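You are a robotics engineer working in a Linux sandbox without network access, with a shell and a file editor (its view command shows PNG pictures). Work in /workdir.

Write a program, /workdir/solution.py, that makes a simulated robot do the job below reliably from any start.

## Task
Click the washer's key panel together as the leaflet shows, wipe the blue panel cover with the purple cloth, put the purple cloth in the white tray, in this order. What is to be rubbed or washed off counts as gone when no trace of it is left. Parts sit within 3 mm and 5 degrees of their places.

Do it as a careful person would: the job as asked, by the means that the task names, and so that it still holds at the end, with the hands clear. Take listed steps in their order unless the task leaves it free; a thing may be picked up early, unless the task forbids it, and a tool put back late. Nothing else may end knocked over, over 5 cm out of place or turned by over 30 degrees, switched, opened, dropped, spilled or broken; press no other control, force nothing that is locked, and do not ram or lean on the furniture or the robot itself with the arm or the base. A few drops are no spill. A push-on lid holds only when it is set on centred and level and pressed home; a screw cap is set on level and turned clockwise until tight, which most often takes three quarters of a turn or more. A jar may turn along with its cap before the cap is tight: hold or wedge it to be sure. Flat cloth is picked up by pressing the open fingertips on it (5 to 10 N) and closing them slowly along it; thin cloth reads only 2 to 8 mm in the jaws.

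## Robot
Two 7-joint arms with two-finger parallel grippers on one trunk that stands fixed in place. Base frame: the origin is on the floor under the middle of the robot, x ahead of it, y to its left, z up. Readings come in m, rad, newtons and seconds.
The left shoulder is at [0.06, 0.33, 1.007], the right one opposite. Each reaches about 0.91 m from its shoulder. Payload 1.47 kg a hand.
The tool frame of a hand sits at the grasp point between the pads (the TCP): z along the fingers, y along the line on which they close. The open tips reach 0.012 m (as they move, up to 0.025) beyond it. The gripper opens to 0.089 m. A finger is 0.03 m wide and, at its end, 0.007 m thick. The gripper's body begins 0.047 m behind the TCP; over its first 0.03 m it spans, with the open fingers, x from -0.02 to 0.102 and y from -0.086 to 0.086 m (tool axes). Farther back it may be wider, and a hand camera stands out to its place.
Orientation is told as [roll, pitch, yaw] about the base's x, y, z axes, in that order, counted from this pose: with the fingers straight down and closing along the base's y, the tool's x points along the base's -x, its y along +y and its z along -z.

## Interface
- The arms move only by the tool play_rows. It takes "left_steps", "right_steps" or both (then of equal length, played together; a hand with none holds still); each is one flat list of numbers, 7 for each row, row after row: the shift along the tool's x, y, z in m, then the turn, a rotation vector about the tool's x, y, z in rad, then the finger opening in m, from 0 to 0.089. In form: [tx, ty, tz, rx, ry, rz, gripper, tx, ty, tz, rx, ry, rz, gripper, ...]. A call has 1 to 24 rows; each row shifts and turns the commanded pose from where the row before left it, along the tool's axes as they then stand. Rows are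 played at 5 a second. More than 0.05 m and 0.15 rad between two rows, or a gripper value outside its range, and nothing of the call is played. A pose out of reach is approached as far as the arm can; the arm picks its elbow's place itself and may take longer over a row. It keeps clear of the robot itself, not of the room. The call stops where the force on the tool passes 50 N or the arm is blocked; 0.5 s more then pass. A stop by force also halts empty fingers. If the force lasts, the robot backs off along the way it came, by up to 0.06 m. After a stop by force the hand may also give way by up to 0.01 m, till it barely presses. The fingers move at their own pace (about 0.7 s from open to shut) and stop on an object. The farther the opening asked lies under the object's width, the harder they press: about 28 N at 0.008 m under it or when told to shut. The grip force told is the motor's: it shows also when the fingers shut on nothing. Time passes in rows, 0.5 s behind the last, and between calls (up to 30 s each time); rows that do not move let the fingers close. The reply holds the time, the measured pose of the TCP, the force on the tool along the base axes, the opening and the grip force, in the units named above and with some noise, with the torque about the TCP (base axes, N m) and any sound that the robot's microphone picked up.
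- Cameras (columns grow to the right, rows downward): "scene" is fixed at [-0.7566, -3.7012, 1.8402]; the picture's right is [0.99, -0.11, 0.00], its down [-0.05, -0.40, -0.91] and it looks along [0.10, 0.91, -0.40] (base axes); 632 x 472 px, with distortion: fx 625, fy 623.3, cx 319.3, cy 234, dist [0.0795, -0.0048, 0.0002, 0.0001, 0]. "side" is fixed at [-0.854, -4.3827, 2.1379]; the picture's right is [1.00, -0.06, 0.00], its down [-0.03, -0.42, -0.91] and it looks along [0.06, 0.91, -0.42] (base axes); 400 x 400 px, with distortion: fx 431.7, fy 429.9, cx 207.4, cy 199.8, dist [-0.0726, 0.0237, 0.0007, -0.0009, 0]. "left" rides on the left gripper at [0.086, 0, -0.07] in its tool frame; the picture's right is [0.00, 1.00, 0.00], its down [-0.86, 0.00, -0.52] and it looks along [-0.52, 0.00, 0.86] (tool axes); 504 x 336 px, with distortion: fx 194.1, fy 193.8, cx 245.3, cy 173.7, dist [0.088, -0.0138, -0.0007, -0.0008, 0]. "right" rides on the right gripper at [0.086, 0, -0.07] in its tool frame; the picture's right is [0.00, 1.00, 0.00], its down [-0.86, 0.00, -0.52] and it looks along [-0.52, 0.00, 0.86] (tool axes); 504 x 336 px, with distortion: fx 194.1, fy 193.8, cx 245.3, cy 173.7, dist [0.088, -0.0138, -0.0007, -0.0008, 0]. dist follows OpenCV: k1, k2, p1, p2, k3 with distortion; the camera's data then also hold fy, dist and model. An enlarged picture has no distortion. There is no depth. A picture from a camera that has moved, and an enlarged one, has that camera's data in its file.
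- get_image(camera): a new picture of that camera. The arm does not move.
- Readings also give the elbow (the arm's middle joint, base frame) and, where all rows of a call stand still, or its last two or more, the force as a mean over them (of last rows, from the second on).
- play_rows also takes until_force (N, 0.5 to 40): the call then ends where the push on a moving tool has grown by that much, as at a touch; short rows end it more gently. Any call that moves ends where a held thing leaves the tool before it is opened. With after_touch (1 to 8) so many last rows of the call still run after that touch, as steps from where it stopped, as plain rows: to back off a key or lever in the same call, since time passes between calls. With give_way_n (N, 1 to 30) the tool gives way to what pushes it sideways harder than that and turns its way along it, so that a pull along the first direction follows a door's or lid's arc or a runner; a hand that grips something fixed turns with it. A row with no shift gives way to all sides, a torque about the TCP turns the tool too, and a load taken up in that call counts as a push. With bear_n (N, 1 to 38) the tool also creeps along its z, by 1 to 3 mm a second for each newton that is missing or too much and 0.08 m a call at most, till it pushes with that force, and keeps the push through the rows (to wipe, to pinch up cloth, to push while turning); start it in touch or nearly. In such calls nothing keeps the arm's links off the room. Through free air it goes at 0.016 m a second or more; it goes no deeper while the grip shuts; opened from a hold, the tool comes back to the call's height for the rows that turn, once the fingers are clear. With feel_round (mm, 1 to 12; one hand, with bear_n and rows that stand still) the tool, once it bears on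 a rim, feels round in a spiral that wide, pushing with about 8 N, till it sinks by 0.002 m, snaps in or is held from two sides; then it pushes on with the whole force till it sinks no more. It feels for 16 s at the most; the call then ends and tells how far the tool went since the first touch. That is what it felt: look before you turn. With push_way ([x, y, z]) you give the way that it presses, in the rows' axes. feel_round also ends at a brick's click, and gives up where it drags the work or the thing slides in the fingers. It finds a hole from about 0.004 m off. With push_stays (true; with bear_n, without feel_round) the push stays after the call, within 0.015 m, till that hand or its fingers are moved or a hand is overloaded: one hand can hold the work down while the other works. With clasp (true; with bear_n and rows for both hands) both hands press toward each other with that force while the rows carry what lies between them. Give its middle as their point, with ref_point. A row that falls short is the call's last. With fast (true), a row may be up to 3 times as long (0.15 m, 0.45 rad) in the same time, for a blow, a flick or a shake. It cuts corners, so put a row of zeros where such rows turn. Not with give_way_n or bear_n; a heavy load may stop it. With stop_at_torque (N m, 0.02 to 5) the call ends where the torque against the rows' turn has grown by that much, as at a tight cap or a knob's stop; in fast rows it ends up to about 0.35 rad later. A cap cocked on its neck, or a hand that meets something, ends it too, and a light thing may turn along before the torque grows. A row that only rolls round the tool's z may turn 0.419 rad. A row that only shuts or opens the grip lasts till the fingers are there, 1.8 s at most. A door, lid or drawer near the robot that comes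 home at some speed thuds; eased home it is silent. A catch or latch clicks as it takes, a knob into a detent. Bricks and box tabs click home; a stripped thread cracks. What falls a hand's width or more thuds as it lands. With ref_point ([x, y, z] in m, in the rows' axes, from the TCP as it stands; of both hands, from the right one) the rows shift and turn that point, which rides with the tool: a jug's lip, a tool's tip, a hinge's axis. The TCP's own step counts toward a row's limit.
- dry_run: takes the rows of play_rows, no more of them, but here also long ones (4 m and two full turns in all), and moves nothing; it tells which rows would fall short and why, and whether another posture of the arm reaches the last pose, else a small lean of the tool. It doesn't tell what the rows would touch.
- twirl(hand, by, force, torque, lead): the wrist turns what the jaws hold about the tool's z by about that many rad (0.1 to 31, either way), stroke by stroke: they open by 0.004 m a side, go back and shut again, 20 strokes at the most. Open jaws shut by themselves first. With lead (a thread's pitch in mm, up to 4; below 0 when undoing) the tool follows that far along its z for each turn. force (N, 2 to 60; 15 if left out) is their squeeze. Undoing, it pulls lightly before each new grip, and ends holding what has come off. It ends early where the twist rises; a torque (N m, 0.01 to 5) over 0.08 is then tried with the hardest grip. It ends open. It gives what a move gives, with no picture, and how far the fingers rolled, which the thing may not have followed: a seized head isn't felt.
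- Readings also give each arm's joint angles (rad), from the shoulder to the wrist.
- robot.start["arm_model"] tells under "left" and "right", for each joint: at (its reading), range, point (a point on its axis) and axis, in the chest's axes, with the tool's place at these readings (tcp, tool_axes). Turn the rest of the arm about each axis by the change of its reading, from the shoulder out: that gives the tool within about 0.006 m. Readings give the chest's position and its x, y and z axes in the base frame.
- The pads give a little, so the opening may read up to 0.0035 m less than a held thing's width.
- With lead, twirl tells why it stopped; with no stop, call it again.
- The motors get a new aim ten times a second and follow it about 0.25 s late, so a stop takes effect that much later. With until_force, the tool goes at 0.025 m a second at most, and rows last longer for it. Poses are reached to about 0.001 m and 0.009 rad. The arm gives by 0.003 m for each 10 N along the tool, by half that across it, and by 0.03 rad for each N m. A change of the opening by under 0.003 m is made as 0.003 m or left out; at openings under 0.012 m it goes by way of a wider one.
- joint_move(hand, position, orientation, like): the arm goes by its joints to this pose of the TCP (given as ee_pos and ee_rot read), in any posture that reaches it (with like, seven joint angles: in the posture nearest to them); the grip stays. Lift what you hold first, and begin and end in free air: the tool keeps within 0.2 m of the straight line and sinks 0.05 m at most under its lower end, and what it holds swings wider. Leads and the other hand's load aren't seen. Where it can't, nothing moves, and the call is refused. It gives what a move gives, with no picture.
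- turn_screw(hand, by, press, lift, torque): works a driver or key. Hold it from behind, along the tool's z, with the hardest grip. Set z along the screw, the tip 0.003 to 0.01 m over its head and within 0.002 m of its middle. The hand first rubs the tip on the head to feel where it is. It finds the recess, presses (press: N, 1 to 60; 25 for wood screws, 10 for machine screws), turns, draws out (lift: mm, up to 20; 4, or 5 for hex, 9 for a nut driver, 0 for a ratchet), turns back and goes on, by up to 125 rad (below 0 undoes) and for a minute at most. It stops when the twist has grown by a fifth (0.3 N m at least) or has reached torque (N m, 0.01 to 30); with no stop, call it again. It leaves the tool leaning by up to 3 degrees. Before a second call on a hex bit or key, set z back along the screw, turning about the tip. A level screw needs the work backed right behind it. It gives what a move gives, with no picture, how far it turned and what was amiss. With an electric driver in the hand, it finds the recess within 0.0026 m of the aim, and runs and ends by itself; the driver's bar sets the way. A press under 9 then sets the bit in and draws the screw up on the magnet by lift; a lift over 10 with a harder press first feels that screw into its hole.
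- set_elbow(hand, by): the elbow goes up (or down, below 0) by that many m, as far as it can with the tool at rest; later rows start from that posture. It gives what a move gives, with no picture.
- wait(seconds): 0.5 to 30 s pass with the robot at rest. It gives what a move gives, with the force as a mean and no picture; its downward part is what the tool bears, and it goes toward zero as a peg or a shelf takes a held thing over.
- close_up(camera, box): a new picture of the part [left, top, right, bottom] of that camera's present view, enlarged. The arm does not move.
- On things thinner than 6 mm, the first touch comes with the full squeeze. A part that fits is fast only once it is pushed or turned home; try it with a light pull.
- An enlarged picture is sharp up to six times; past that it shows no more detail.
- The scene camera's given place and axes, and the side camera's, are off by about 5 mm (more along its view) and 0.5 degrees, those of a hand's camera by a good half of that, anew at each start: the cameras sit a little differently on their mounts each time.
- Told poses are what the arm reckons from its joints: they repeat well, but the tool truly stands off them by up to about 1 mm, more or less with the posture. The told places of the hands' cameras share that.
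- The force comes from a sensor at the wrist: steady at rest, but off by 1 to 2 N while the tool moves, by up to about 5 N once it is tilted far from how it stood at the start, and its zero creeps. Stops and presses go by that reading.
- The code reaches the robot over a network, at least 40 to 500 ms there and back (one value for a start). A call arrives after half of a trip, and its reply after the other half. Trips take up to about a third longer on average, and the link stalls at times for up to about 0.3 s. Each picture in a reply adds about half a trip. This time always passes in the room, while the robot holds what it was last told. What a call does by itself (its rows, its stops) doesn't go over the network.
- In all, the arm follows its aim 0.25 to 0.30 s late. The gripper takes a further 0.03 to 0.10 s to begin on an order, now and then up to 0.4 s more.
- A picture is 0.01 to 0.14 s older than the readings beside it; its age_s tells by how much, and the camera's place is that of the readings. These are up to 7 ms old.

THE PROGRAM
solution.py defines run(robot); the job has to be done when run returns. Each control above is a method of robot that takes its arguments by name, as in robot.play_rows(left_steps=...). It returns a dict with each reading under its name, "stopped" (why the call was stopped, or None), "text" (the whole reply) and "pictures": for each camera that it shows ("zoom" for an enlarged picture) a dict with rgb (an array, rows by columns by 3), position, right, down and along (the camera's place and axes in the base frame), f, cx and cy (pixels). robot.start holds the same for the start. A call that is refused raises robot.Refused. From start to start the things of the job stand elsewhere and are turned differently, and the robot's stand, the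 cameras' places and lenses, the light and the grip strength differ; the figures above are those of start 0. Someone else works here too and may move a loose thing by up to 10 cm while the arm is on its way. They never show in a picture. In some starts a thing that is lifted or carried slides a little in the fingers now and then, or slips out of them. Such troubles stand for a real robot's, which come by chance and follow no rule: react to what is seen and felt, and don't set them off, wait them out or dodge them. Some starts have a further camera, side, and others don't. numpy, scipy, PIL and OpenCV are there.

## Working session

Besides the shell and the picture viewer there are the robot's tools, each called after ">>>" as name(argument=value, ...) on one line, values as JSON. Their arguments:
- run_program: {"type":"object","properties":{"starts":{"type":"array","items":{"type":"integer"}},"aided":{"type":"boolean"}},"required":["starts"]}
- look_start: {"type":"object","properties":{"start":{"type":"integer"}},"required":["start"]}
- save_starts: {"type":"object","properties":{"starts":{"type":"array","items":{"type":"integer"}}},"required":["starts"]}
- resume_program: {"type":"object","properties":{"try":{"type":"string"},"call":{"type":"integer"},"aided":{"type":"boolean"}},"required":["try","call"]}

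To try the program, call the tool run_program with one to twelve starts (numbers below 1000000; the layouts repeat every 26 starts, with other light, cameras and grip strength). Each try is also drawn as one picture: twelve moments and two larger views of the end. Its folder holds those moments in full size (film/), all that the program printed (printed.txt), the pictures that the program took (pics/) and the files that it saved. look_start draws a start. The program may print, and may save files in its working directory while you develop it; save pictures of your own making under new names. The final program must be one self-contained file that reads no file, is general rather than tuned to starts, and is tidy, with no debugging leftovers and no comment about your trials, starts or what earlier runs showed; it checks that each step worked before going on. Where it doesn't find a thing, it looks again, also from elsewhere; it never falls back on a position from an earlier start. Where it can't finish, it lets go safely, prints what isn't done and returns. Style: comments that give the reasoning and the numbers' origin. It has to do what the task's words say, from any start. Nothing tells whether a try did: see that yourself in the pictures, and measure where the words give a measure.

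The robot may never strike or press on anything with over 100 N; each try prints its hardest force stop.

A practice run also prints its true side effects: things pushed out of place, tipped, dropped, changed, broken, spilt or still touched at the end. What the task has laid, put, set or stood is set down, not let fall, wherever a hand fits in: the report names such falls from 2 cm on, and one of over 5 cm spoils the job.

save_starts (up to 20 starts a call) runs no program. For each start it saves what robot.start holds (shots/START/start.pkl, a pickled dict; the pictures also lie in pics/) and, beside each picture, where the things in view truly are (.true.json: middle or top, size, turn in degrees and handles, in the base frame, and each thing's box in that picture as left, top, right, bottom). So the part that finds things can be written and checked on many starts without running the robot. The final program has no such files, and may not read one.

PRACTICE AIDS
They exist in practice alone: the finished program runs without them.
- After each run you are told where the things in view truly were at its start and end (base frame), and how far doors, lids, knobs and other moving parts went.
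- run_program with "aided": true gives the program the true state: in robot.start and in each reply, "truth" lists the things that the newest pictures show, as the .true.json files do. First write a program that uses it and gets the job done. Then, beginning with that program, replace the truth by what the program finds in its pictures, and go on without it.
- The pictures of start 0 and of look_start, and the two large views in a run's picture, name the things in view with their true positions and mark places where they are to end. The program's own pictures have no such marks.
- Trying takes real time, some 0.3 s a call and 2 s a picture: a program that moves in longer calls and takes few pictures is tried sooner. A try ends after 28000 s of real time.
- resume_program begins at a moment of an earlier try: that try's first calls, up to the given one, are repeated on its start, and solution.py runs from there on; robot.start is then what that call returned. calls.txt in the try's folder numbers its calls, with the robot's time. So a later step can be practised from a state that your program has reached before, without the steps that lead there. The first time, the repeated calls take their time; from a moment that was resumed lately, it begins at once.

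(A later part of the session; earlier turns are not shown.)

>>> resume_program(try="runs/042_start70", call=220, aided=true)

```text
start 70: the program ran to its end; ended at 1328 s after 300 calls; force stops 0; side effects: none; picture: runs/045_start70/film.png
truly, at the start (base frame, m): green circuit board middle [0.639, 0.088, 0.747], turned -87.0 degrees; black display block middle [0.749, -0.275, 0.746], turned -60.0 degrees; blue panel cover middle [0.556, 0.07, 0.747], turned -88.0 degrees; silver key cap middle [0.532, -0.217, 0.75], turned 163.0 degrees; silver key cap middle [0.627, -0.162, 0.75], turned 168.0 degrees; silver key cap middle [0.553, -0.325, 0.75], turned 176.0 degrees; silver key cap middle [0.534, -0.156, 0.75], turned -154.0 degrees; red key cap middle [0.644, -0.205, 0.75], turned -164.0 degrees; green key cap middle [0.679, -0.292, 0.75], turned 149.0 degrees; purple cloth middle [0.62, 0.382, 0.743], its own corners [[0.53, 0.426, 0.742], [0.531, 0.425, 0.745], [0.71, 0.421, 0.745], [0.709, 0.424, 0.742]], 56% lying open; panel tray top [0.86, 0.385, 0.744], turned -90.0 degrees
truly, at the end (base frame, m): green circuit board middle [0.76, 0.05, 0.767], turned -90.0 degrees; black display block middle [0.64, -0.094, 0.746], turned 90.0 degrees; blue panel cover middle [0.556, 0.07, 0.747], turned -88.0 degrees; silver key cap middle [0.532, -0.217, 0.75], turned 163.0 degrees; silver key cap middle [0.614, -0.162, 0.75], turned 172.0 degrees; silver key cap middle [0.553, -0.325, 0.75], turned 176.0 degrees; silver key cap middle [0.534, -0.156, 0.75], turned -154.0 degrees; red key cap middle [0.614, -0.205, 0.75], turned -170.0 degrees; green key cap middle [0.679, -0.292, 0.75], turned 149.0 degrees; purple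 cloth middle [0.62, 0.382, 0.743], its own corners [[0.53, 0.426, 0.742], [0.531, 0.425, 0.745], [0.71, 0.421, 0.745], [0.709, 0.424, 0.742]], 56% lying open; panel tray top [0.86, 0.385, 0.744], turned -90.0 degrees; beige panel shell middle [0.76, 0.05, 0.764], turned -90.0 degrees; leaflet middle [0.983, -0.043, 0.873], turned -95.0 degrees; white tray middle [0.86, 0.385, 0.755], turned -90.0 degrees
[407]   the black display is not to be found within the right hand's reach
[488]   the black display is not to be found within the left hand's reach
[668]   the black display is not to be found within the right hand's reach
[773]   the black display is not to be found within the left hand's reach
[942]   the black display is not to be found within the right hand's reach
[1064]   the black display is not to be found within the left hand's reach
[1222]   the black display is not to be found within the right hand's reach
[1309]   the black display is not to be found within the left hand's reach
[1327] gave up
```

```bash
cd /workdir && ls && ls runs | tail -8 && wc -l src/*.py && cat build.sh
```

```text
__pycache__
build.sh
dev
lay.py
pics
runs
shots
solution.py
src
src_v1
src_v2
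start0
042_start71
042_start72
042_start73
042_start74
042_start75
043_start70
044_start69
045_start70
  145 src/a_geometry.py
  315 src/b_vision.py
   97 src/c_parts.py
  392 src/d_hand.py
  274 src/e_find.py
  603 src/f_job.py
 1826 total
#!/bin/bash
# build.sh [extra files...]: concatenate the source parts into solution.py
cd /workdir; cat src/*.py "$@" > solution.py; python -m py_compile solution.py && echo built $(wc -l < solution.py) lines
```

```bash
cd /workdir && cat src/f_job.py
```

```text
# ------------------------------------------------------------------------------------ the job

TRIES = 15   # for each step

# Heights of the undersides when home: w of the shell, of the board, of the shell, of the cover.
BOARD_SEAT, DISPLAY_SEAT, COVER_SEAT, CAP_SEAT = 8.5, 2, 13.5, 3


def lower_into_seat(hand, grip, shapes, hover, entered, reaches=(5, 3, 1.5, 0.8)):
    """Line the held part up at the hover pose and lower it till it is `entered` mm under it.

    The fits have about 0.6 mm of play. A part that stops short stands on a rim or a pin: it is
    rubbed round till it drops in, and else lifted and lined up anew.
    """
    part = hand.part
    ends = np.array([(-0.5, 0, 0), (0.5, 0, 0)]) * part.size[0] * MM

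    def sunk():
        return -hover.place_of(hand.holding().t)[2]

    for _ in range(3):
        for looks in range(4):
            find_in_hand(hand, shapes, grip, hand.look_at(part, hand.holding()), reaches)
            off = hand.holding().carry(ends) - hover.carry(ends)
            if looks == 3 or norm(off[:, :2], axis=1).max() < 0.7 * MM and abs(off[:, 2]).max() < 1.5 * MM:
                break
            if norm(turn_of(hand.tool_for(hover).R.T @ (hover.R @ grip.R))) > 8 * DEG:
                raise Trouble(f"the {part.name} has turned in the fingers")
            hand.nudge(hand.tool_for(hover))
        hand.touch((entered + 8) * MM)
        if sunk() < entered:
            hand.wiggle(2 * MM, 0.5 * DEG)
            hand.touch((entered + 8 - sunk()) * MM)
        if sunk() >= entered:
            return hand.release(grip.release)
        hand.rise(sunk() * MM, 0.004)
    raise Trouble(f"the {part.name} does not go into its seat")


def carry(hand, *goals):
    """Lift the held part straight to the height of the first goal, and take it through them."""
    tools = [hand.tool_for(goal) for goal in goals]
    hand.move(hand.aim.shifted(UP * max(tools[0].t[2] - hand.aim.t[2], 0.012)), *tools, step=0.02)


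class Room:
    """How much bare table there is round a point, from one picture."""

    def __init__(self, hand, shot, *ignored):
        self.plan = Plan(shot, hand.table + 0.01)   # half the height of what stands about
        self.clear = self.plan.room(*ignored)

    @staticmethod
    def round(hand, point, *ignored):
        hand.travel(hand.view_of(np.array([*point[:2], hand.table]), 0.3))
        return Room(hand, hand.look()[0], *ignored)

    def at(self, points, enough):
        """Up to 1 if all points are `enough` away from anything; below 0, the share that are blocked."""
        clear = self.clear[self.plan.cells(points)]
        return min(clear.min() / enough, 1) - (clear == 0).mean()

    def under(self, pose, half_length, half_width):
        u, v = np.meshgrid(np.linspace(-1, 1, 15) * half_length, np.linspace(-1, 1, 9) * half_width)
        return self.at(pose.carry(np.column_stack([u.ravel(), v.ravel(), 0 * u.ravel()]) * MM), 0.012)

    def for_fingers(self, tool, opening):
        """Only what of the fingers comes lower than a cap's top counts."""
        points = tool.carry(np.array([(x, side * (opening / 2 + y), tip_reach(opening) - z)
                                      for x in np.linspace(-0.015, 0.015, 7) for y in (0.002, 0.007)
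                                      for z in (0, 0.01, 0.02) for side in (1, -1)]))
        low = points[:, 2] < self.plan.points[0, 0, 2] + 0.012
        return self.at(points[low], 0.004) if low.any() else 1


def alongside(hand, part):
    """An attitude for shoving a part sideways: the closed fingers are thin across it."""
    return max((way.R @ attitude(0, tilt * DEG) for way in both_ways(part.levelled()) for tilt in (30, 15, 45)),
               key=lambda R: hand.ease(Pose(R, part.at(w=40))))


def slide_clear(hand, part, pose):
    """Slide a long part 30 mm: off what it leans on, else toward the side with more room."""
    room = Room.round(hand, pose.t)
    level = pose.levelled()

    def merit(side):
        beside = level.moved(v=side * (part.size[1] / 2 + 25))
        downhill = -side * pose.R[2, 1] if pose.slant > 8 * DEG else 0
        return downhill, round(room.under(beside, part.size[0] / 2, 15), 1), -beside.t[0]

    side = max((1, -1), key=merit)
    top = pose.at(*part.top)
    edge = top - side * part.width / 2 * pose.R[:, 1]
    if edge[2] > hand.table + 0.041:   # over the shell's rim: it leans too steeply to be drawn off
        hand.shove(edge, alongside(hand, pose), side * 0.03 * level.R[:, 1])
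    else:
        hand.drag(top, attitude(0, 30 * DEG), 0, side * 0.03 * pose.R[:, 1])
    hand.rise(0.02)


def lay_on_back(hand, display):
    """Push over a display that stands on its edge in the open, from the side with the digits."""
    near = -np.sign(display.R[0, 1])
    hand.travel(hand.view_of(display.at(0, near * 110), 0.17))
    shot = hand.look_at(DISPLAY_ON_EDGE, display)[1]
    face = display.moved(0, near * 6, 14).turned([np.pi / 2, 0, 0])
    points = face.carry(grid(np.arange(-50, 51), np.arange(-14, 15), 0) * MM)
    side = near if orange(shot.colours(points)).sum() > 100 else -near   # as in on_digits
    hand.shove(display.at(0, side * 6, 28), alongside(hand, display), -side * 0.012 * display.R[:, 1])
    hand.rise(0.02)


def turn_over(hand, display):
    """Turn an upturned display end over end where it lies. Held by its far end, it is stood on
    the other one by tilting the hand; then, lightly held, it swivels as the hand sinks back."""
    lane = max(both_ways(display), key=lambda way: hand.ease(Pose(way.R @ attitude(0, 30 * DEG), way.t)))

    def tool(u, w, tilt):   # by the point about which it swivels, 6 mm from the fingertips
        R = lane.R @ attitude(0, tilt * DEG)
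        return Pose(R, lane.at(u, 0, w) - R[:, 2] * (tip_reach(DISPLAY.width) - 0.006))

    grip = Grip(DISPLAY, 0, 0, (40, 0, 0.5), 45)
    hand.travel(hand.lifted(grip.tool(lane), 0.09), grip.opening)
    hand.take(lane, grip)
    hand.move(tool(40, 103, 0), tool(60, 103, 82), step=0.02)
    if not hand.touch(0.025, 2):
        raise Trouble("the display's end does not meet the table")
    hand.jaws(DISPLAY.width - 2 * MM)   # about 7 N
    # Its end is 90 mm from the grip; 3 mm less keep it pressed on the table.
    hand.play(hand.rows(*(tool(48 - 87 * np.sin(a * DEG), 87 * np.cos(a * DEG) + a / 12, 80 - a / 2)
                          for a in range(0, 91, 10)), step=0.008, rest=0))
    hand.release(grip.opening)
    hand.rise(0.02)


def rests_in(pose, seat, proud, angle):
    """Whether a part is in its seat, at most so many mm too high and degrees askew."""
    u, v, w = seat.place_of(pose.t)
    return np.hypot(u, v) < 2.5 and -3 < w < proud and pose.near(seat, 1, angle * DEG)


class Job:
    def __init__(self, robot):
        self.robot = robot
        self.left, self.right = Hand(robot, "left"), Hand(robot, "right")
        self.left.other, self.right.other = self.right, self.left
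        self.shell = self.board = self.display = self.cover = self.tray = None   # as last seen
        self.missed = None   # where the fingers have just failed to take a part
        self.mishaps = 0     # in the present step

    def insist(self, step, *args):
        """Do a step. Each one begins by looking, so after a mishap it can simply start over."""
        for self.mishaps in range(TRIES):
            try:
                return step(*args)
            except (Trouble, self.robot.Refused) as trouble:
                print(f"  {trouble}")
                for hand in (self.left, self.right):
                    hand.withdraw()
        raise Trouble(f"{TRIES} tries have failed")

    def prepare(self):
        for hand in (self.left, self.right):
            hand.face_forward()
        for hand in (self.left, self.right):
            self.insist(calibrate, hand)

    def just_missed(self, pose):
        return bool(self.missed) and pose.near(self.missed, 0.016, 60 * DEG)

    def pick_up(self, hand, lying, grip, blocked=False):
        """Take a long part. If the fingers cannot get round it where it lies, slide it clear."""
        pose = max((lying, lying.levelled()), key=lambda way: min(hand.spare_reach(grip.tool(way)), 0))
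        tool = grip.tool(pose)
        if grip.part.top and (blocked or hand.spare_reach(tool) < -3 * MM or self.just_missed(tool)):
            self.missed = None
            slide_clear(hand, grip.part, lying)
            raise Trouble(f"the {grip.part.name} had to be slid clear first")
        self.missed = tool
        hand.take(pose, grip)
        self.missed = None

    def measure_shell(self):
        """The shell has a millimetre of play in its jig, so it is measured anew for each part."""
        hand, stance = self.left, from_above(self.left, SHELL, 0.18)
        if not self.shell:
            self.shell = find(hand, SHELL, stance).levelled()
            return
        hand.travel(stance(self.shell))
        fit = Fit(SHELL.shapes, self.shell, hand.look_at(SHELL, self.shell), LEVEL, (3, 1.5, 0.8))
        if fit.sure:   # else a part lies on it
            self.shell = fit.pose.levelled()

    # ---- the board

    def fit_board(self):
        hand = self.left
        self.measure_shell()
        seat = self.shell.moved(w=BOARD_SEAT)
        board = find(hand, BOARD, BOARD_GRIP.stance)
        if not rests_in(board, seat, 2.5, 1.5):
            self.pick_up(hand, board, BOARD_GRIP)
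            hover = self.shell.moved(w=28)   # 4 mm over the rim
            carry(hand, hover.moved(w=5), hover)
            lower_into_seat(hand, BOARD_GRIP, BOARD_BUT_RELAY, hover, 15)   # on the pins it has sunk 7
            board = find(hand, BOARD, BOARD_GRIP.stance, seat)
            if not rests_in(board, seat, 2.5, 1.5):
                raise Trouble("the board does not lie down on its pins")
        self.board = board.levelled()

    # ---- the display

    def by_header(self, display):
        """Whether it lies on the header's half of the jig, where only the left hand can work."""
        u, v, _ = self.shell.place_of(display.t)
        return u < 0 and abs(v) < 50

    def left_reach(self, display):
        return min(map(self.left.spare_reach, (DISPLAY_GRIP.stance(display), DISPLAY_GRIP.tool(display.levelled()))))

    def look_for_display(self):
        """It lies on the right at first. After a fall it may be anywhere, and any side up."""
        for part, hand in product((DISPLAY, DISPLAY_UPSIDE_DOWN, DISPLAY_ON_EDGE), (self.right, self.left)):
            try:
                self.display = find(hand, part, from_above(hand, part, 0.17), self.display)
                return part
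            except Trouble as trouble:
                print(f"  {trouble}")
        raise Trouble("neither hand finds the display")

    def move_display(self, hand, part, room):
        """Carry the display to a bare spot, as near as may be to where the left hand wants it.

        Far out, the hand has to tilt and point away from the shoulder. It may then come down
        askew, with the jaws wider: closing, they turn the light display straight. If a cap
        stands right beside it, it is taken off its middle.
        """
        ways = []
        for heading, tilt, (skew, u) in product((180, 0), (0, 10, 20, 32, 45), (
                (0, 0), (0, -32), (0, 32), (-15, 0), (15, 0), (-30, 0), (30, 0), (-42, 0), (42, 0))):
            pose = self.display.turned(UP * skew * DEG)
            grip = Grip(part, heading, tilt, (u - 6 * np.cos(heading * DEG), 0, part.size[2] - 10),
                        part.size[1] + 17 + abs(skew))
            tool = grip.tool(pose)
            merit = (min(hand.spare_reach(tool), 0.008), min(room.for_fingers(tool, grip.opening), 0.5),
                     -abs(skew) - abs(tilt - 8) / 2 - abs(u) / 4)
            ways.append((merit, pose, grip))
        (_, finger_room, _), pose, grip = max(ways, key=lambda way: way[0])
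        room = Room.round(hand, self.shell.at(100, -140), part, self.display)

        def merit(spot):
            free = room.under(spot, 55, 32)
            # One that is not face up is the right hand's work: the left elbow would meet the wall.
            reach = (self.left_reach(spot) if part is DISPLAY else
                     self.right.spare_reach(Pose(attitude(90 * DEG), spot.t + (0.02, 0.05, 0.02))))
            return (min(hand.spare_reach(grip.tool(spot)), 0.012), min(free, 0),
                    100 * min(reach, 0.015) + free - 2 * norm(spot.t - self.shell.t) - abs(spot.yaw - self.shell.yaw))

        spot = max((Pose.flat(x, y, hand.table, self.shell.yaw + swing * DEG) for x in np.arange(0.55, 0.73, 0.01)
                    for y in np.arange(-0.3, 0.2, 0.02) for swing in (0, -12, 12, 25, 180)), key=merit)
        hand.travel(hand.lifted(grip.tool(pose), 0.09), grip.opening)
        self.pick_up(hand, pose, grip, blocked=finger_room < 0)
        # Toward the robot first, then along the shell: just over the caps, or over the shell if need be.
        height = 30 if self.shell.place_of(pose.t)[0] > 250 else 45
        corner = Pose.flat(min(spot.t[0], self.shell.at(v=-90)[0]), pose.t[1], hand.table, pose.yaw)
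        carry(hand, corner.moved(w=height), spot.moved(w=30), spot.moved(w=10))
        hand.set_down(grip.release)
        self.display = spot

    def hand_over_display(self):
        """Only the left hand reaches the header: lay the display where that hand can take it."""
        for _ in range(5):   # from far out, or after a fall, it takes several moves
            part = self.look_for_display()
            hand = self.left if self.display.t[1] > 0 else self.right
            room = Room.round(hand, self.display.t, part, self.display)
            free = room.for_fingers(DISPLAY_GRIP.tool(self.display), DISPLAY_GRIP.opening) > 0
            if part is DISPLAY and (self.by_header(self.display) or free and self.left_reach(self.display) > 0):
                return
            self.move_display(hand, part, room)
            if part is DISPLAY_ON_EDGE:
                lay_on_back(self.right, self.display)
            elif part is DISPLAY_UPSIDE_DOWN:
                turn_over(self.right, self.display)
            elif self.left_reach(self.display) > 0:
                return
        raise Trouble("the display does not come to lie within the left hand's reach")

    def measure_header(self):
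        """Where the display belongs. The board has some play, so it is measured round its header."""
        hand = self.left
        hand.travel(DISPLAY_GRIP.stance(self.board.moved(HEADER - 30, 0, 8)))
        shots = hand.look(self.board.carry(rectangle(HEADER, 0, 130, 60, 8)))
        board = Fit(BOARD.shapes, self.board, shots, LEVEL, (3, 1.5, 0.8))
        if board.sure:   # else the display lies on it
            self.board = board.pose.levelled()
        return self.board.moved(HEADER, 0, DISPLAY_SEAT)

    def see_display(self):
        guess, self.display = self.display, None   # if this hand does not find it, the other looks next
        self.display = find(self.left, DISPLAY, DISPLAY_GRIP.stance, guess)
< truncated lines 304-321 >
..._in(self.display, seat, 4, 4) and hand.press_home(top, R, (8, 14, 18, 22, 26))):   # up to 22 N
            # In the shell there is no room for the fingers beside it. Draw it across the header
            # till that drops into its socket; 2 mm more make up for the arm's give.
            way = (seat.t - self.display.t) * [1, 1, 0]
            hand.drag(self.display.at(*DISPLAY.top), seat.R @ attitude(90 * DEG, 30 * DEG), 0.05,
                      way + 2 * MM * unit(way), wrap(seat.yaw - self.display.yaw))
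            hand.wiggle(2 * MM, DEG)
            hand.rise(0.02)
            raise Trouble("the display lay beside its header and had to be slid on")
        if not rests_in(self.see_display(), seat, 3, 4):
            raise Trouble("the display is not seen on its header")

    # ---- the cover

    def fit_cover(self):
        hand = self.left
        self.measure_shell()
        seat = self.shell.moved(w=COVER_SEAT)
        self.cover = find(hand, COVER, COVER_GRIP.stance, self.cover)
        if not rests_in(self.cover, seat, 5, 1.5):
            self.pick_up(hand, self.cover, COVER_GRIP)
            hover = self.shell.moved(w=29)   # the display stands about level with the rim, at 24
            carry(hand, hover.moved(w=5), hover)
            self.cover = seat
            lower_into_seat(hand, COVER_GRIP, COVER.shapes, hover, 10)
        top, R = seat.at(*COVER.top), seat.R @ COVER_GRIP.R
        if not hand.press_home(top, R, (8, 15, 19, 23, 27, 31)):   # takes up to 24 N
            raise Trouble("the cover does not snap on")
        self.cover = find(hand, COVER, COVER_GRIP.stance, seat)
        if not rests_in(self.cover, seat, 2.5, 1):
            raise Trouble("the cover does not sit on the shell")

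    # ---- the caps

    def measure_cover(self, shots, hole):
        """Fit the cover by its outline and the holes that are still empty."""
        shapes = COVER.shapes[:1] + COVER.shapes[1 + hole:]
        fit = Fit(shapes, self.cover, shots, (3, 3, 1, 0.2, 0.2, 0.3), (4, 2, 1.2, 0.8))
        if fit.share < 0.5:
            raise Trouble("the cover is not seen on the shell")
        self.cover = fit.pose.levelled()

    def caps_in_holes(self, hole):
        """For each hole, whether a cap of the right colour stands in it; and the wide picture.
        Round a cap's top the colour scores 0.8 or more, in an empty hole 0.2 or less."""
        hand = self.right
        hand.travel(hand.view_of(self.cover.at(90, 0, 14), 0.2))
        shots = hand.look_at(COVER, self.cover)
        self.measure_cover(shots, hole)
        rings = [self.cover.carry(circle(u, 0, 15, CAP_SEAT + 19))[None] for u in KEYS]
        return [part.colour(shots[1].colours(ring)).mean() > 0.6 for part, ring in zip(CAPS, rings)], shots[0]

    def cap_leads(self, hole, overview):
        """Places where a loose cap may be. After a mishap it may have fallen on or near the panel."""
        hand, part, top = self.right, CAPS[hole], self.cover.at(w=14)[2]
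        if self.mishaps:
            for lead in sight(part, overview, top, 8):
                u, v, _ = self.cover.place_of(lead.t)
                if -10 < u < 190 and abs(v) < 30 and all(np.hypot(u - key, v) > 13 for key in KEYS[:hole]):
                    yield lead
        for shot in chain([overview] if self.mishaps else [], survey(hand)):
            for lead in sight(part, shot, hand.table, 10):
                ray = lead.at(w=part.face) - shot.pose.t
                u, v, _ = self.cover.place_of(shot.pose.t + ray * (top + 0.008 - shot.pose.t[2]) / ray[2])
                if (abs(u) > 190 or abs(v) > 28) and lead.t[0] < 0.9:   # not the panel, nor the leaflet
                    yield lead

    def move_cap(self, cap, room):
        """One move toward a cap that stands upright in the open.

        A cap that lies is first laid across the robot's view. There the hand, facing left, can
        tilt from -18 to 60 degrees without the wrist flipping, and so rolls it by nearly a quarter
        turn; let go, it settles the rest of the way. One that is upside down is rolled twice.
        """
        hand, middle, dome = self.right, cap.at(w=10), cap.R[:, 2]
        lying = abs(dome[2]) < 0.7
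        axis = np.arctan2(dome[1], dome[0]) / DEG if lying else 0
        ways = []
        for swing in range(0, 360, 90 if lying else 30):
            heading = wrap((axis + swing) * DEG) / DEG
            last = 0 if lying and swing % 180 else 90   # taken by its ends, it is laid down facing ahead
            tilts = [(15, 15), (35, 35)]
            if last == 90 and abs(heading - 90) < 35 and abs(self.cover.place_of(middle)[1]) > 125:
                tilts += [(-18, 60), (60, -18)]
            for first, second in tilts:
                # The lowest edge goes to the table, and the pads reach 4 mm past the cap's middle.
                grip = Grip(CAP, 0, first, ((4 - 10 * np.cos(first * DEG)) / np.sin(first * DEG), 0, 0), 32)
                pose = Pose.flat(*middle - 0.01 * UP, heading * DEG)
                roll = np.array([0, first - second, 0]) * DEG
                gain = (turn(roll) @ pose.R.T @ dome - dome)[2]
                merit = (min(hand.spare_reach(grip.tool(pose)), 0), min(room.for_fingers(grip.tool(pose), 0.032), 0.4),
                         round(gain, 1), min(hand.wrist_bend(grip.tool(pose)), 0.25), last, -abs(heading - 45))
                ways.append((merit, pose, grip, last, roll))
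        ways.sort(key=lambda way: way[0], reverse=True)
        _, pose, grip, last, roll = ways[1 if self.just_missed(cap) else 0]
        room = Room.round(hand, self.cover.at(70, -170))
        spot = max((Pose.flat(*self.cover.at(u, v)[:2], hand.table, last * DEG)
                    for v in (-165, -180, -150, -195) for u in (70, 50, 90, 30, 110, 10)),
                   key=lambda spot: room.under(spot, 30, 30)).turned(roll, CAP_MIDDLE)
        hand.travel(hand.lifted(grip.tool(pose), 0.09), grip.opening)
        self.missed = cap
        hand.take(pose, grip)
        self.missed = None
        high = spot.shifted(0.055 * UP)   # over the panel
        carry(hand, high, spot.shifted(0.01 * UP))
        hand.set_down(grip.opening)
        return Pose.flat(*spot.at(w=10)[:2], hand.table)

    def take_cap(self, hole, overview):
        hand, part = self.right, CAPS[hole]
        for lead in self.cap_leads(hole, overview):
            for _ in range(5):
                found = measure_cap(hand, part, lead)
                if not found:
                    break
                cap, shot = found
                room = Room(hand, shot, CAP, cap.moved(w=10))

                def merit(way):
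                    tool = CAP_GRIP.tool(way)
                    return (min(hand.spare_reach(tool), 0), room.for_fingers(tool, CAP_GRIP.opening),
                            min(hand.wrist_bend(tool), 0.25), -abs(way.yaw))

                way = max((Pose.flat(*cap.t, heading * DEG) for heading in range(-105, 91, 15)), key=merit)
                if cap.slant < 10 * DEG and min(merit(way)[:2]) >= 0 and not self.just_missed(cap):
                    self.missed = cap
                    hand.take(way, CAP_GRIP)
                    self.missed = None
                    return
                print(f"  the {part.name} has to be set upright in the open first")
                lead = self.move_cap(cap, room)
        raise Trouble(f"no loose {part.name} is to be found")

    def insert_cap(self, hole):
        hand, u = self.right, KEYS[hole]
        # Straight in from the front, 8 mm over the cover, so it passes no fitted cap.
        carry(hand, Pose.flat(*self.cover.at(u, -85, 22)), Pose.flat(*self.cover.at(u, 0, 23)))
        shots = hand.look_at(CAP, hand.holding(), self.cover.carry(rectangle(u + 15, 0, 140, 70, 14)))
        self.measure_cover(shots[::2], hole)
        find_in_hand(hand, CAP.shapes, CAP_GRIP, shots[1:2], (2, 1.2, 0.6))
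        hover = Pose.flat(*self.cover.at(u, 0, 17))
        hand.move(hand.tool_for(hover), step=0.006)

        def sunk():
            return hover.t[2] - hand.holding().t[2]

        # The fingertips are 1 mm over the cover after 10.5 mm; on the hole's rim it stops after 3.
        if hand.touch(10.5 * MM, step=0.0015) and sunk() < 6 * MM:
            hand.wiggle(2.5 * MM)
            hand.touch(10.5 * MM - sunk(), step=0.0015)
        if sunk() < 6 * MM:
            raise Trouble("the cap does not go into its hole")
        hand.release(CAP_GRIP.release)
        hand.rise(0.022, 0.006)

    def fit_cap(self, hole):
        filled, overview = self.caps_in_holes(hole)
        if not filled[hole]:
            self.take_cap(hole, overview)
            self.insert_cap(hole)
        top = self.cover.at(KEYS[hole], 0, CAP_SEAT + 19)
        if not self.right.press_home(top, CAP_GRIP.R, (5, 9, 13, 17, 21, 25)):   # takes 8 to 12 N
            raise Trouble(f"the {CAPS[hole].name} does not snap")

    def check_caps(self):
        if not all(self.caps_in_holes(len(KEYS))[0]):
            raise Trouble("not all caps are seen in their holes")

    # ---- the cloth

    def find_tray(self):
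        """Look from well in front of it, so that the hanging cloth hides none of it."""
        hand = self.left
        tray = find(hand, TRAY, lambda pose: hand.view_of(pose.t - (0.16, 0.04, 0), 0.3, 0, 41), self.tray)
        self.tray = Pose.flat(*tray.t, wrap(2 * tray.yaw) / 2)

    def in_tray(self, points):
        """How far (mm) points lie within the tray's outline."""
        return (np.array(TRAY.size[:2]) / 2 - np.abs(self.tray.place_of(points)[:, :2])).min(1)

    def take_cloth(self):
        """Pinch the cloth up near its middle, with both fingertips well on it and on one level:
        after a fall it may lie across the panel, or across the tray's wall (18 mm with its slope)."""
        hand = self.left
        self.find_tray()
        plan, depth = find_cloth(hand)
        middle = plan.points[depth > 0].mean(0)

        def merit(way):
            place, tilt = way
            tips = place.carry(grid((-15, 15), (-35, 0, 35), 0).reshape(-1, 3) * MM)
            u, v, _ = self.cover.place_of(tips).T
            on_cover, off_jig = (abs(v) < 26) & (abs(u + 97) < 90), (abs(v) > 55) | (abs(u) > 220)
            inside, on_cloth = self.in_tray(tips), np.minimum(depth[plan.cells(tips)], 0.025)
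            return (min(hand.spare_reach(fingers_at(place.t, attitude(place.yaw, tilt), 0)), 0.01),
                    (on_cover.all() or off_jig.all()) and (inside.min() > 18 or inside.max() < -6),
                    not self.just_missed(place),
                    on_cloth.min() + on_cloth.mean() - 0.4 * norm(place.t - middle) - 0.01 * tilt)

        place, tilt = max(((Pose.flat(*middle + (x, y, 0), heading * DEG), tilt * DEG)
                           for x in np.arange(-4, 5) * 0.015 for y in np.arange(-4, 5) * 0.015
                           for heading in range(-90, 76, 15) for tilt in (0, 15, 30, 45)), key=merit)
        hand.travel(fingers_at(place.t + 0.05 * UP, attitude(place.yaw, tilt), 0.06), 0.06)
        self.missed = place
        hand.pinch()
        self.missed = None

    def smudges(self):
        """Look at the window past the hanging cloth, and tell where (u, v) it is not clean."""
        hand = self.left
        body = Shape("blue", rectangle(0, 0, 381, 57, 0), rectangle(0, 0, 381, 57, 14))
        for u, v in ((HEADER, -120), (HEADER, -150), (HEADER - 90, 0)):
            hand.travel(hand.view_of(self.cover.at(u, v, 14), 0.21, self.cover.yaw / DEG, 26))
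            shots = hand.look(self.cover.carry(rectangle(HEADER, 0, 190, 70, 14)))
            fit = Fit([body], self.cover, shots, (2, 2, 1, 0.2, 0.2, 0.3), (3, 1.5, 0.8))
            found = smudges_on(fit.pose, shots[1])
            if found is not None:
                return found
        raise Trouble("the cover's window is hidden")

    def wipe(self):
        """Rub along the window's end of the cover. The cloth cleans a band of over 30 mm in two
        or three strokes; three lanes of four strokes leave a good margin for faint traces."""
        hand = self.left
        if not hand.part:
            self.take_cloth()
        R = attitude(self.cover.yaw + 25 * DEG, 25 * DEG)   # along the cover as nearly as the arm reaches

        def over(u, v, w):
            return fingers_at(self.cover.at(u, v, w), R, hand.gap)

        for newtons in (6, 8, 10, 10):
            hand.move(over(HEADER, 0, 110), over(HEADER, 0, 40), step=0.02)
            zero = hand.force
            if not hand.touch(0.03):
                raise Trouble("the cloth does not meet the cover")
            hand.play(hand.still(2))
            for v in (0, 0, 13, 13, -11, -11):
                hand.bear(newtons, np.r_[hand.force[:2], zero[2]])   # anew, as the cloth flattens
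                stroke = [Pose(R, [*over(u, v, 0).t[:2], hand.aim.t[2]]) for u in (-170, -40, HEADER)]
                hand.play(hand.rows(*stroke, step=0.015))
            hand.rise(0.1, 0.02)
            if not len(self.smudges()):
                return
        print("Not done: something light still shows on the cover after four rounds of wiping.")

    def stow_cloth(self):
        """Let the cloth's ends touch down in the tray, and lay the rest over toward the middle."""
        hand = self.left
        if not hand.part:
            self.take_cloth()
        self.find_tray()
        ways = [[fingers_at(self.tray.at(u, v + aside, w), attitude(0, tilt * DEG), hand.gap)
                 for v, w in ((28, 135), (28, 90), (-22, 35), (-22, 4))]
                for aside in (0, -12) for u in (-5, -25, -45) for tilt in (30, 40, 50)]
        way = max(ways, key=lambda way: min(0.005, *map(hand.spare_reach, way)))
        hand.move(*way[:3], step=0.015)
        if not hand.touch(0.04, 2):
            raise Trouble("the cloth does not meet the tray's floor")
        hand.release(0.045)
        hand.rise(0.08)
        plan, depth = find_cloth(hand, self.tray.t)
        fit = Fit(TRAY.shapes, self.tray, [plan.shot], LEVEL)
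        self.tray = fit.pose
        if not fit.sure or self.in_tray(plan.points[depth > 0]).min() < 0:
            raise Trouble("the cloth is not all in the tray")
        hand.park()


def run(robot):
    job = Job(robot)
    steps = [("the board on its pins", job.fit_board), ("the display on its header", job.fit_display),
             ("the cover on the shell", job.fit_cover)]
    steps += [(f"the {cap.name} in hole {hole + 1}", job.fit_cap, hole) for hole, cap in enumerate(CAPS)]
    steps += [("the check of the caps", job.check_caps), ("the cover wiped", job.wipe),
              ("the cloth in the tray", job.stow_cloth)]
    try:
        job.prepare()
        while steps:
            job.insist(*steps[0][1:])
            print("Done:", steps.pop(0)[0])
    except (Trouble, robot.Refused) as trouble:
        print(f"Giving up: {trouble}. Not done: {', '.join(step[0] for step in steps)}.")
```

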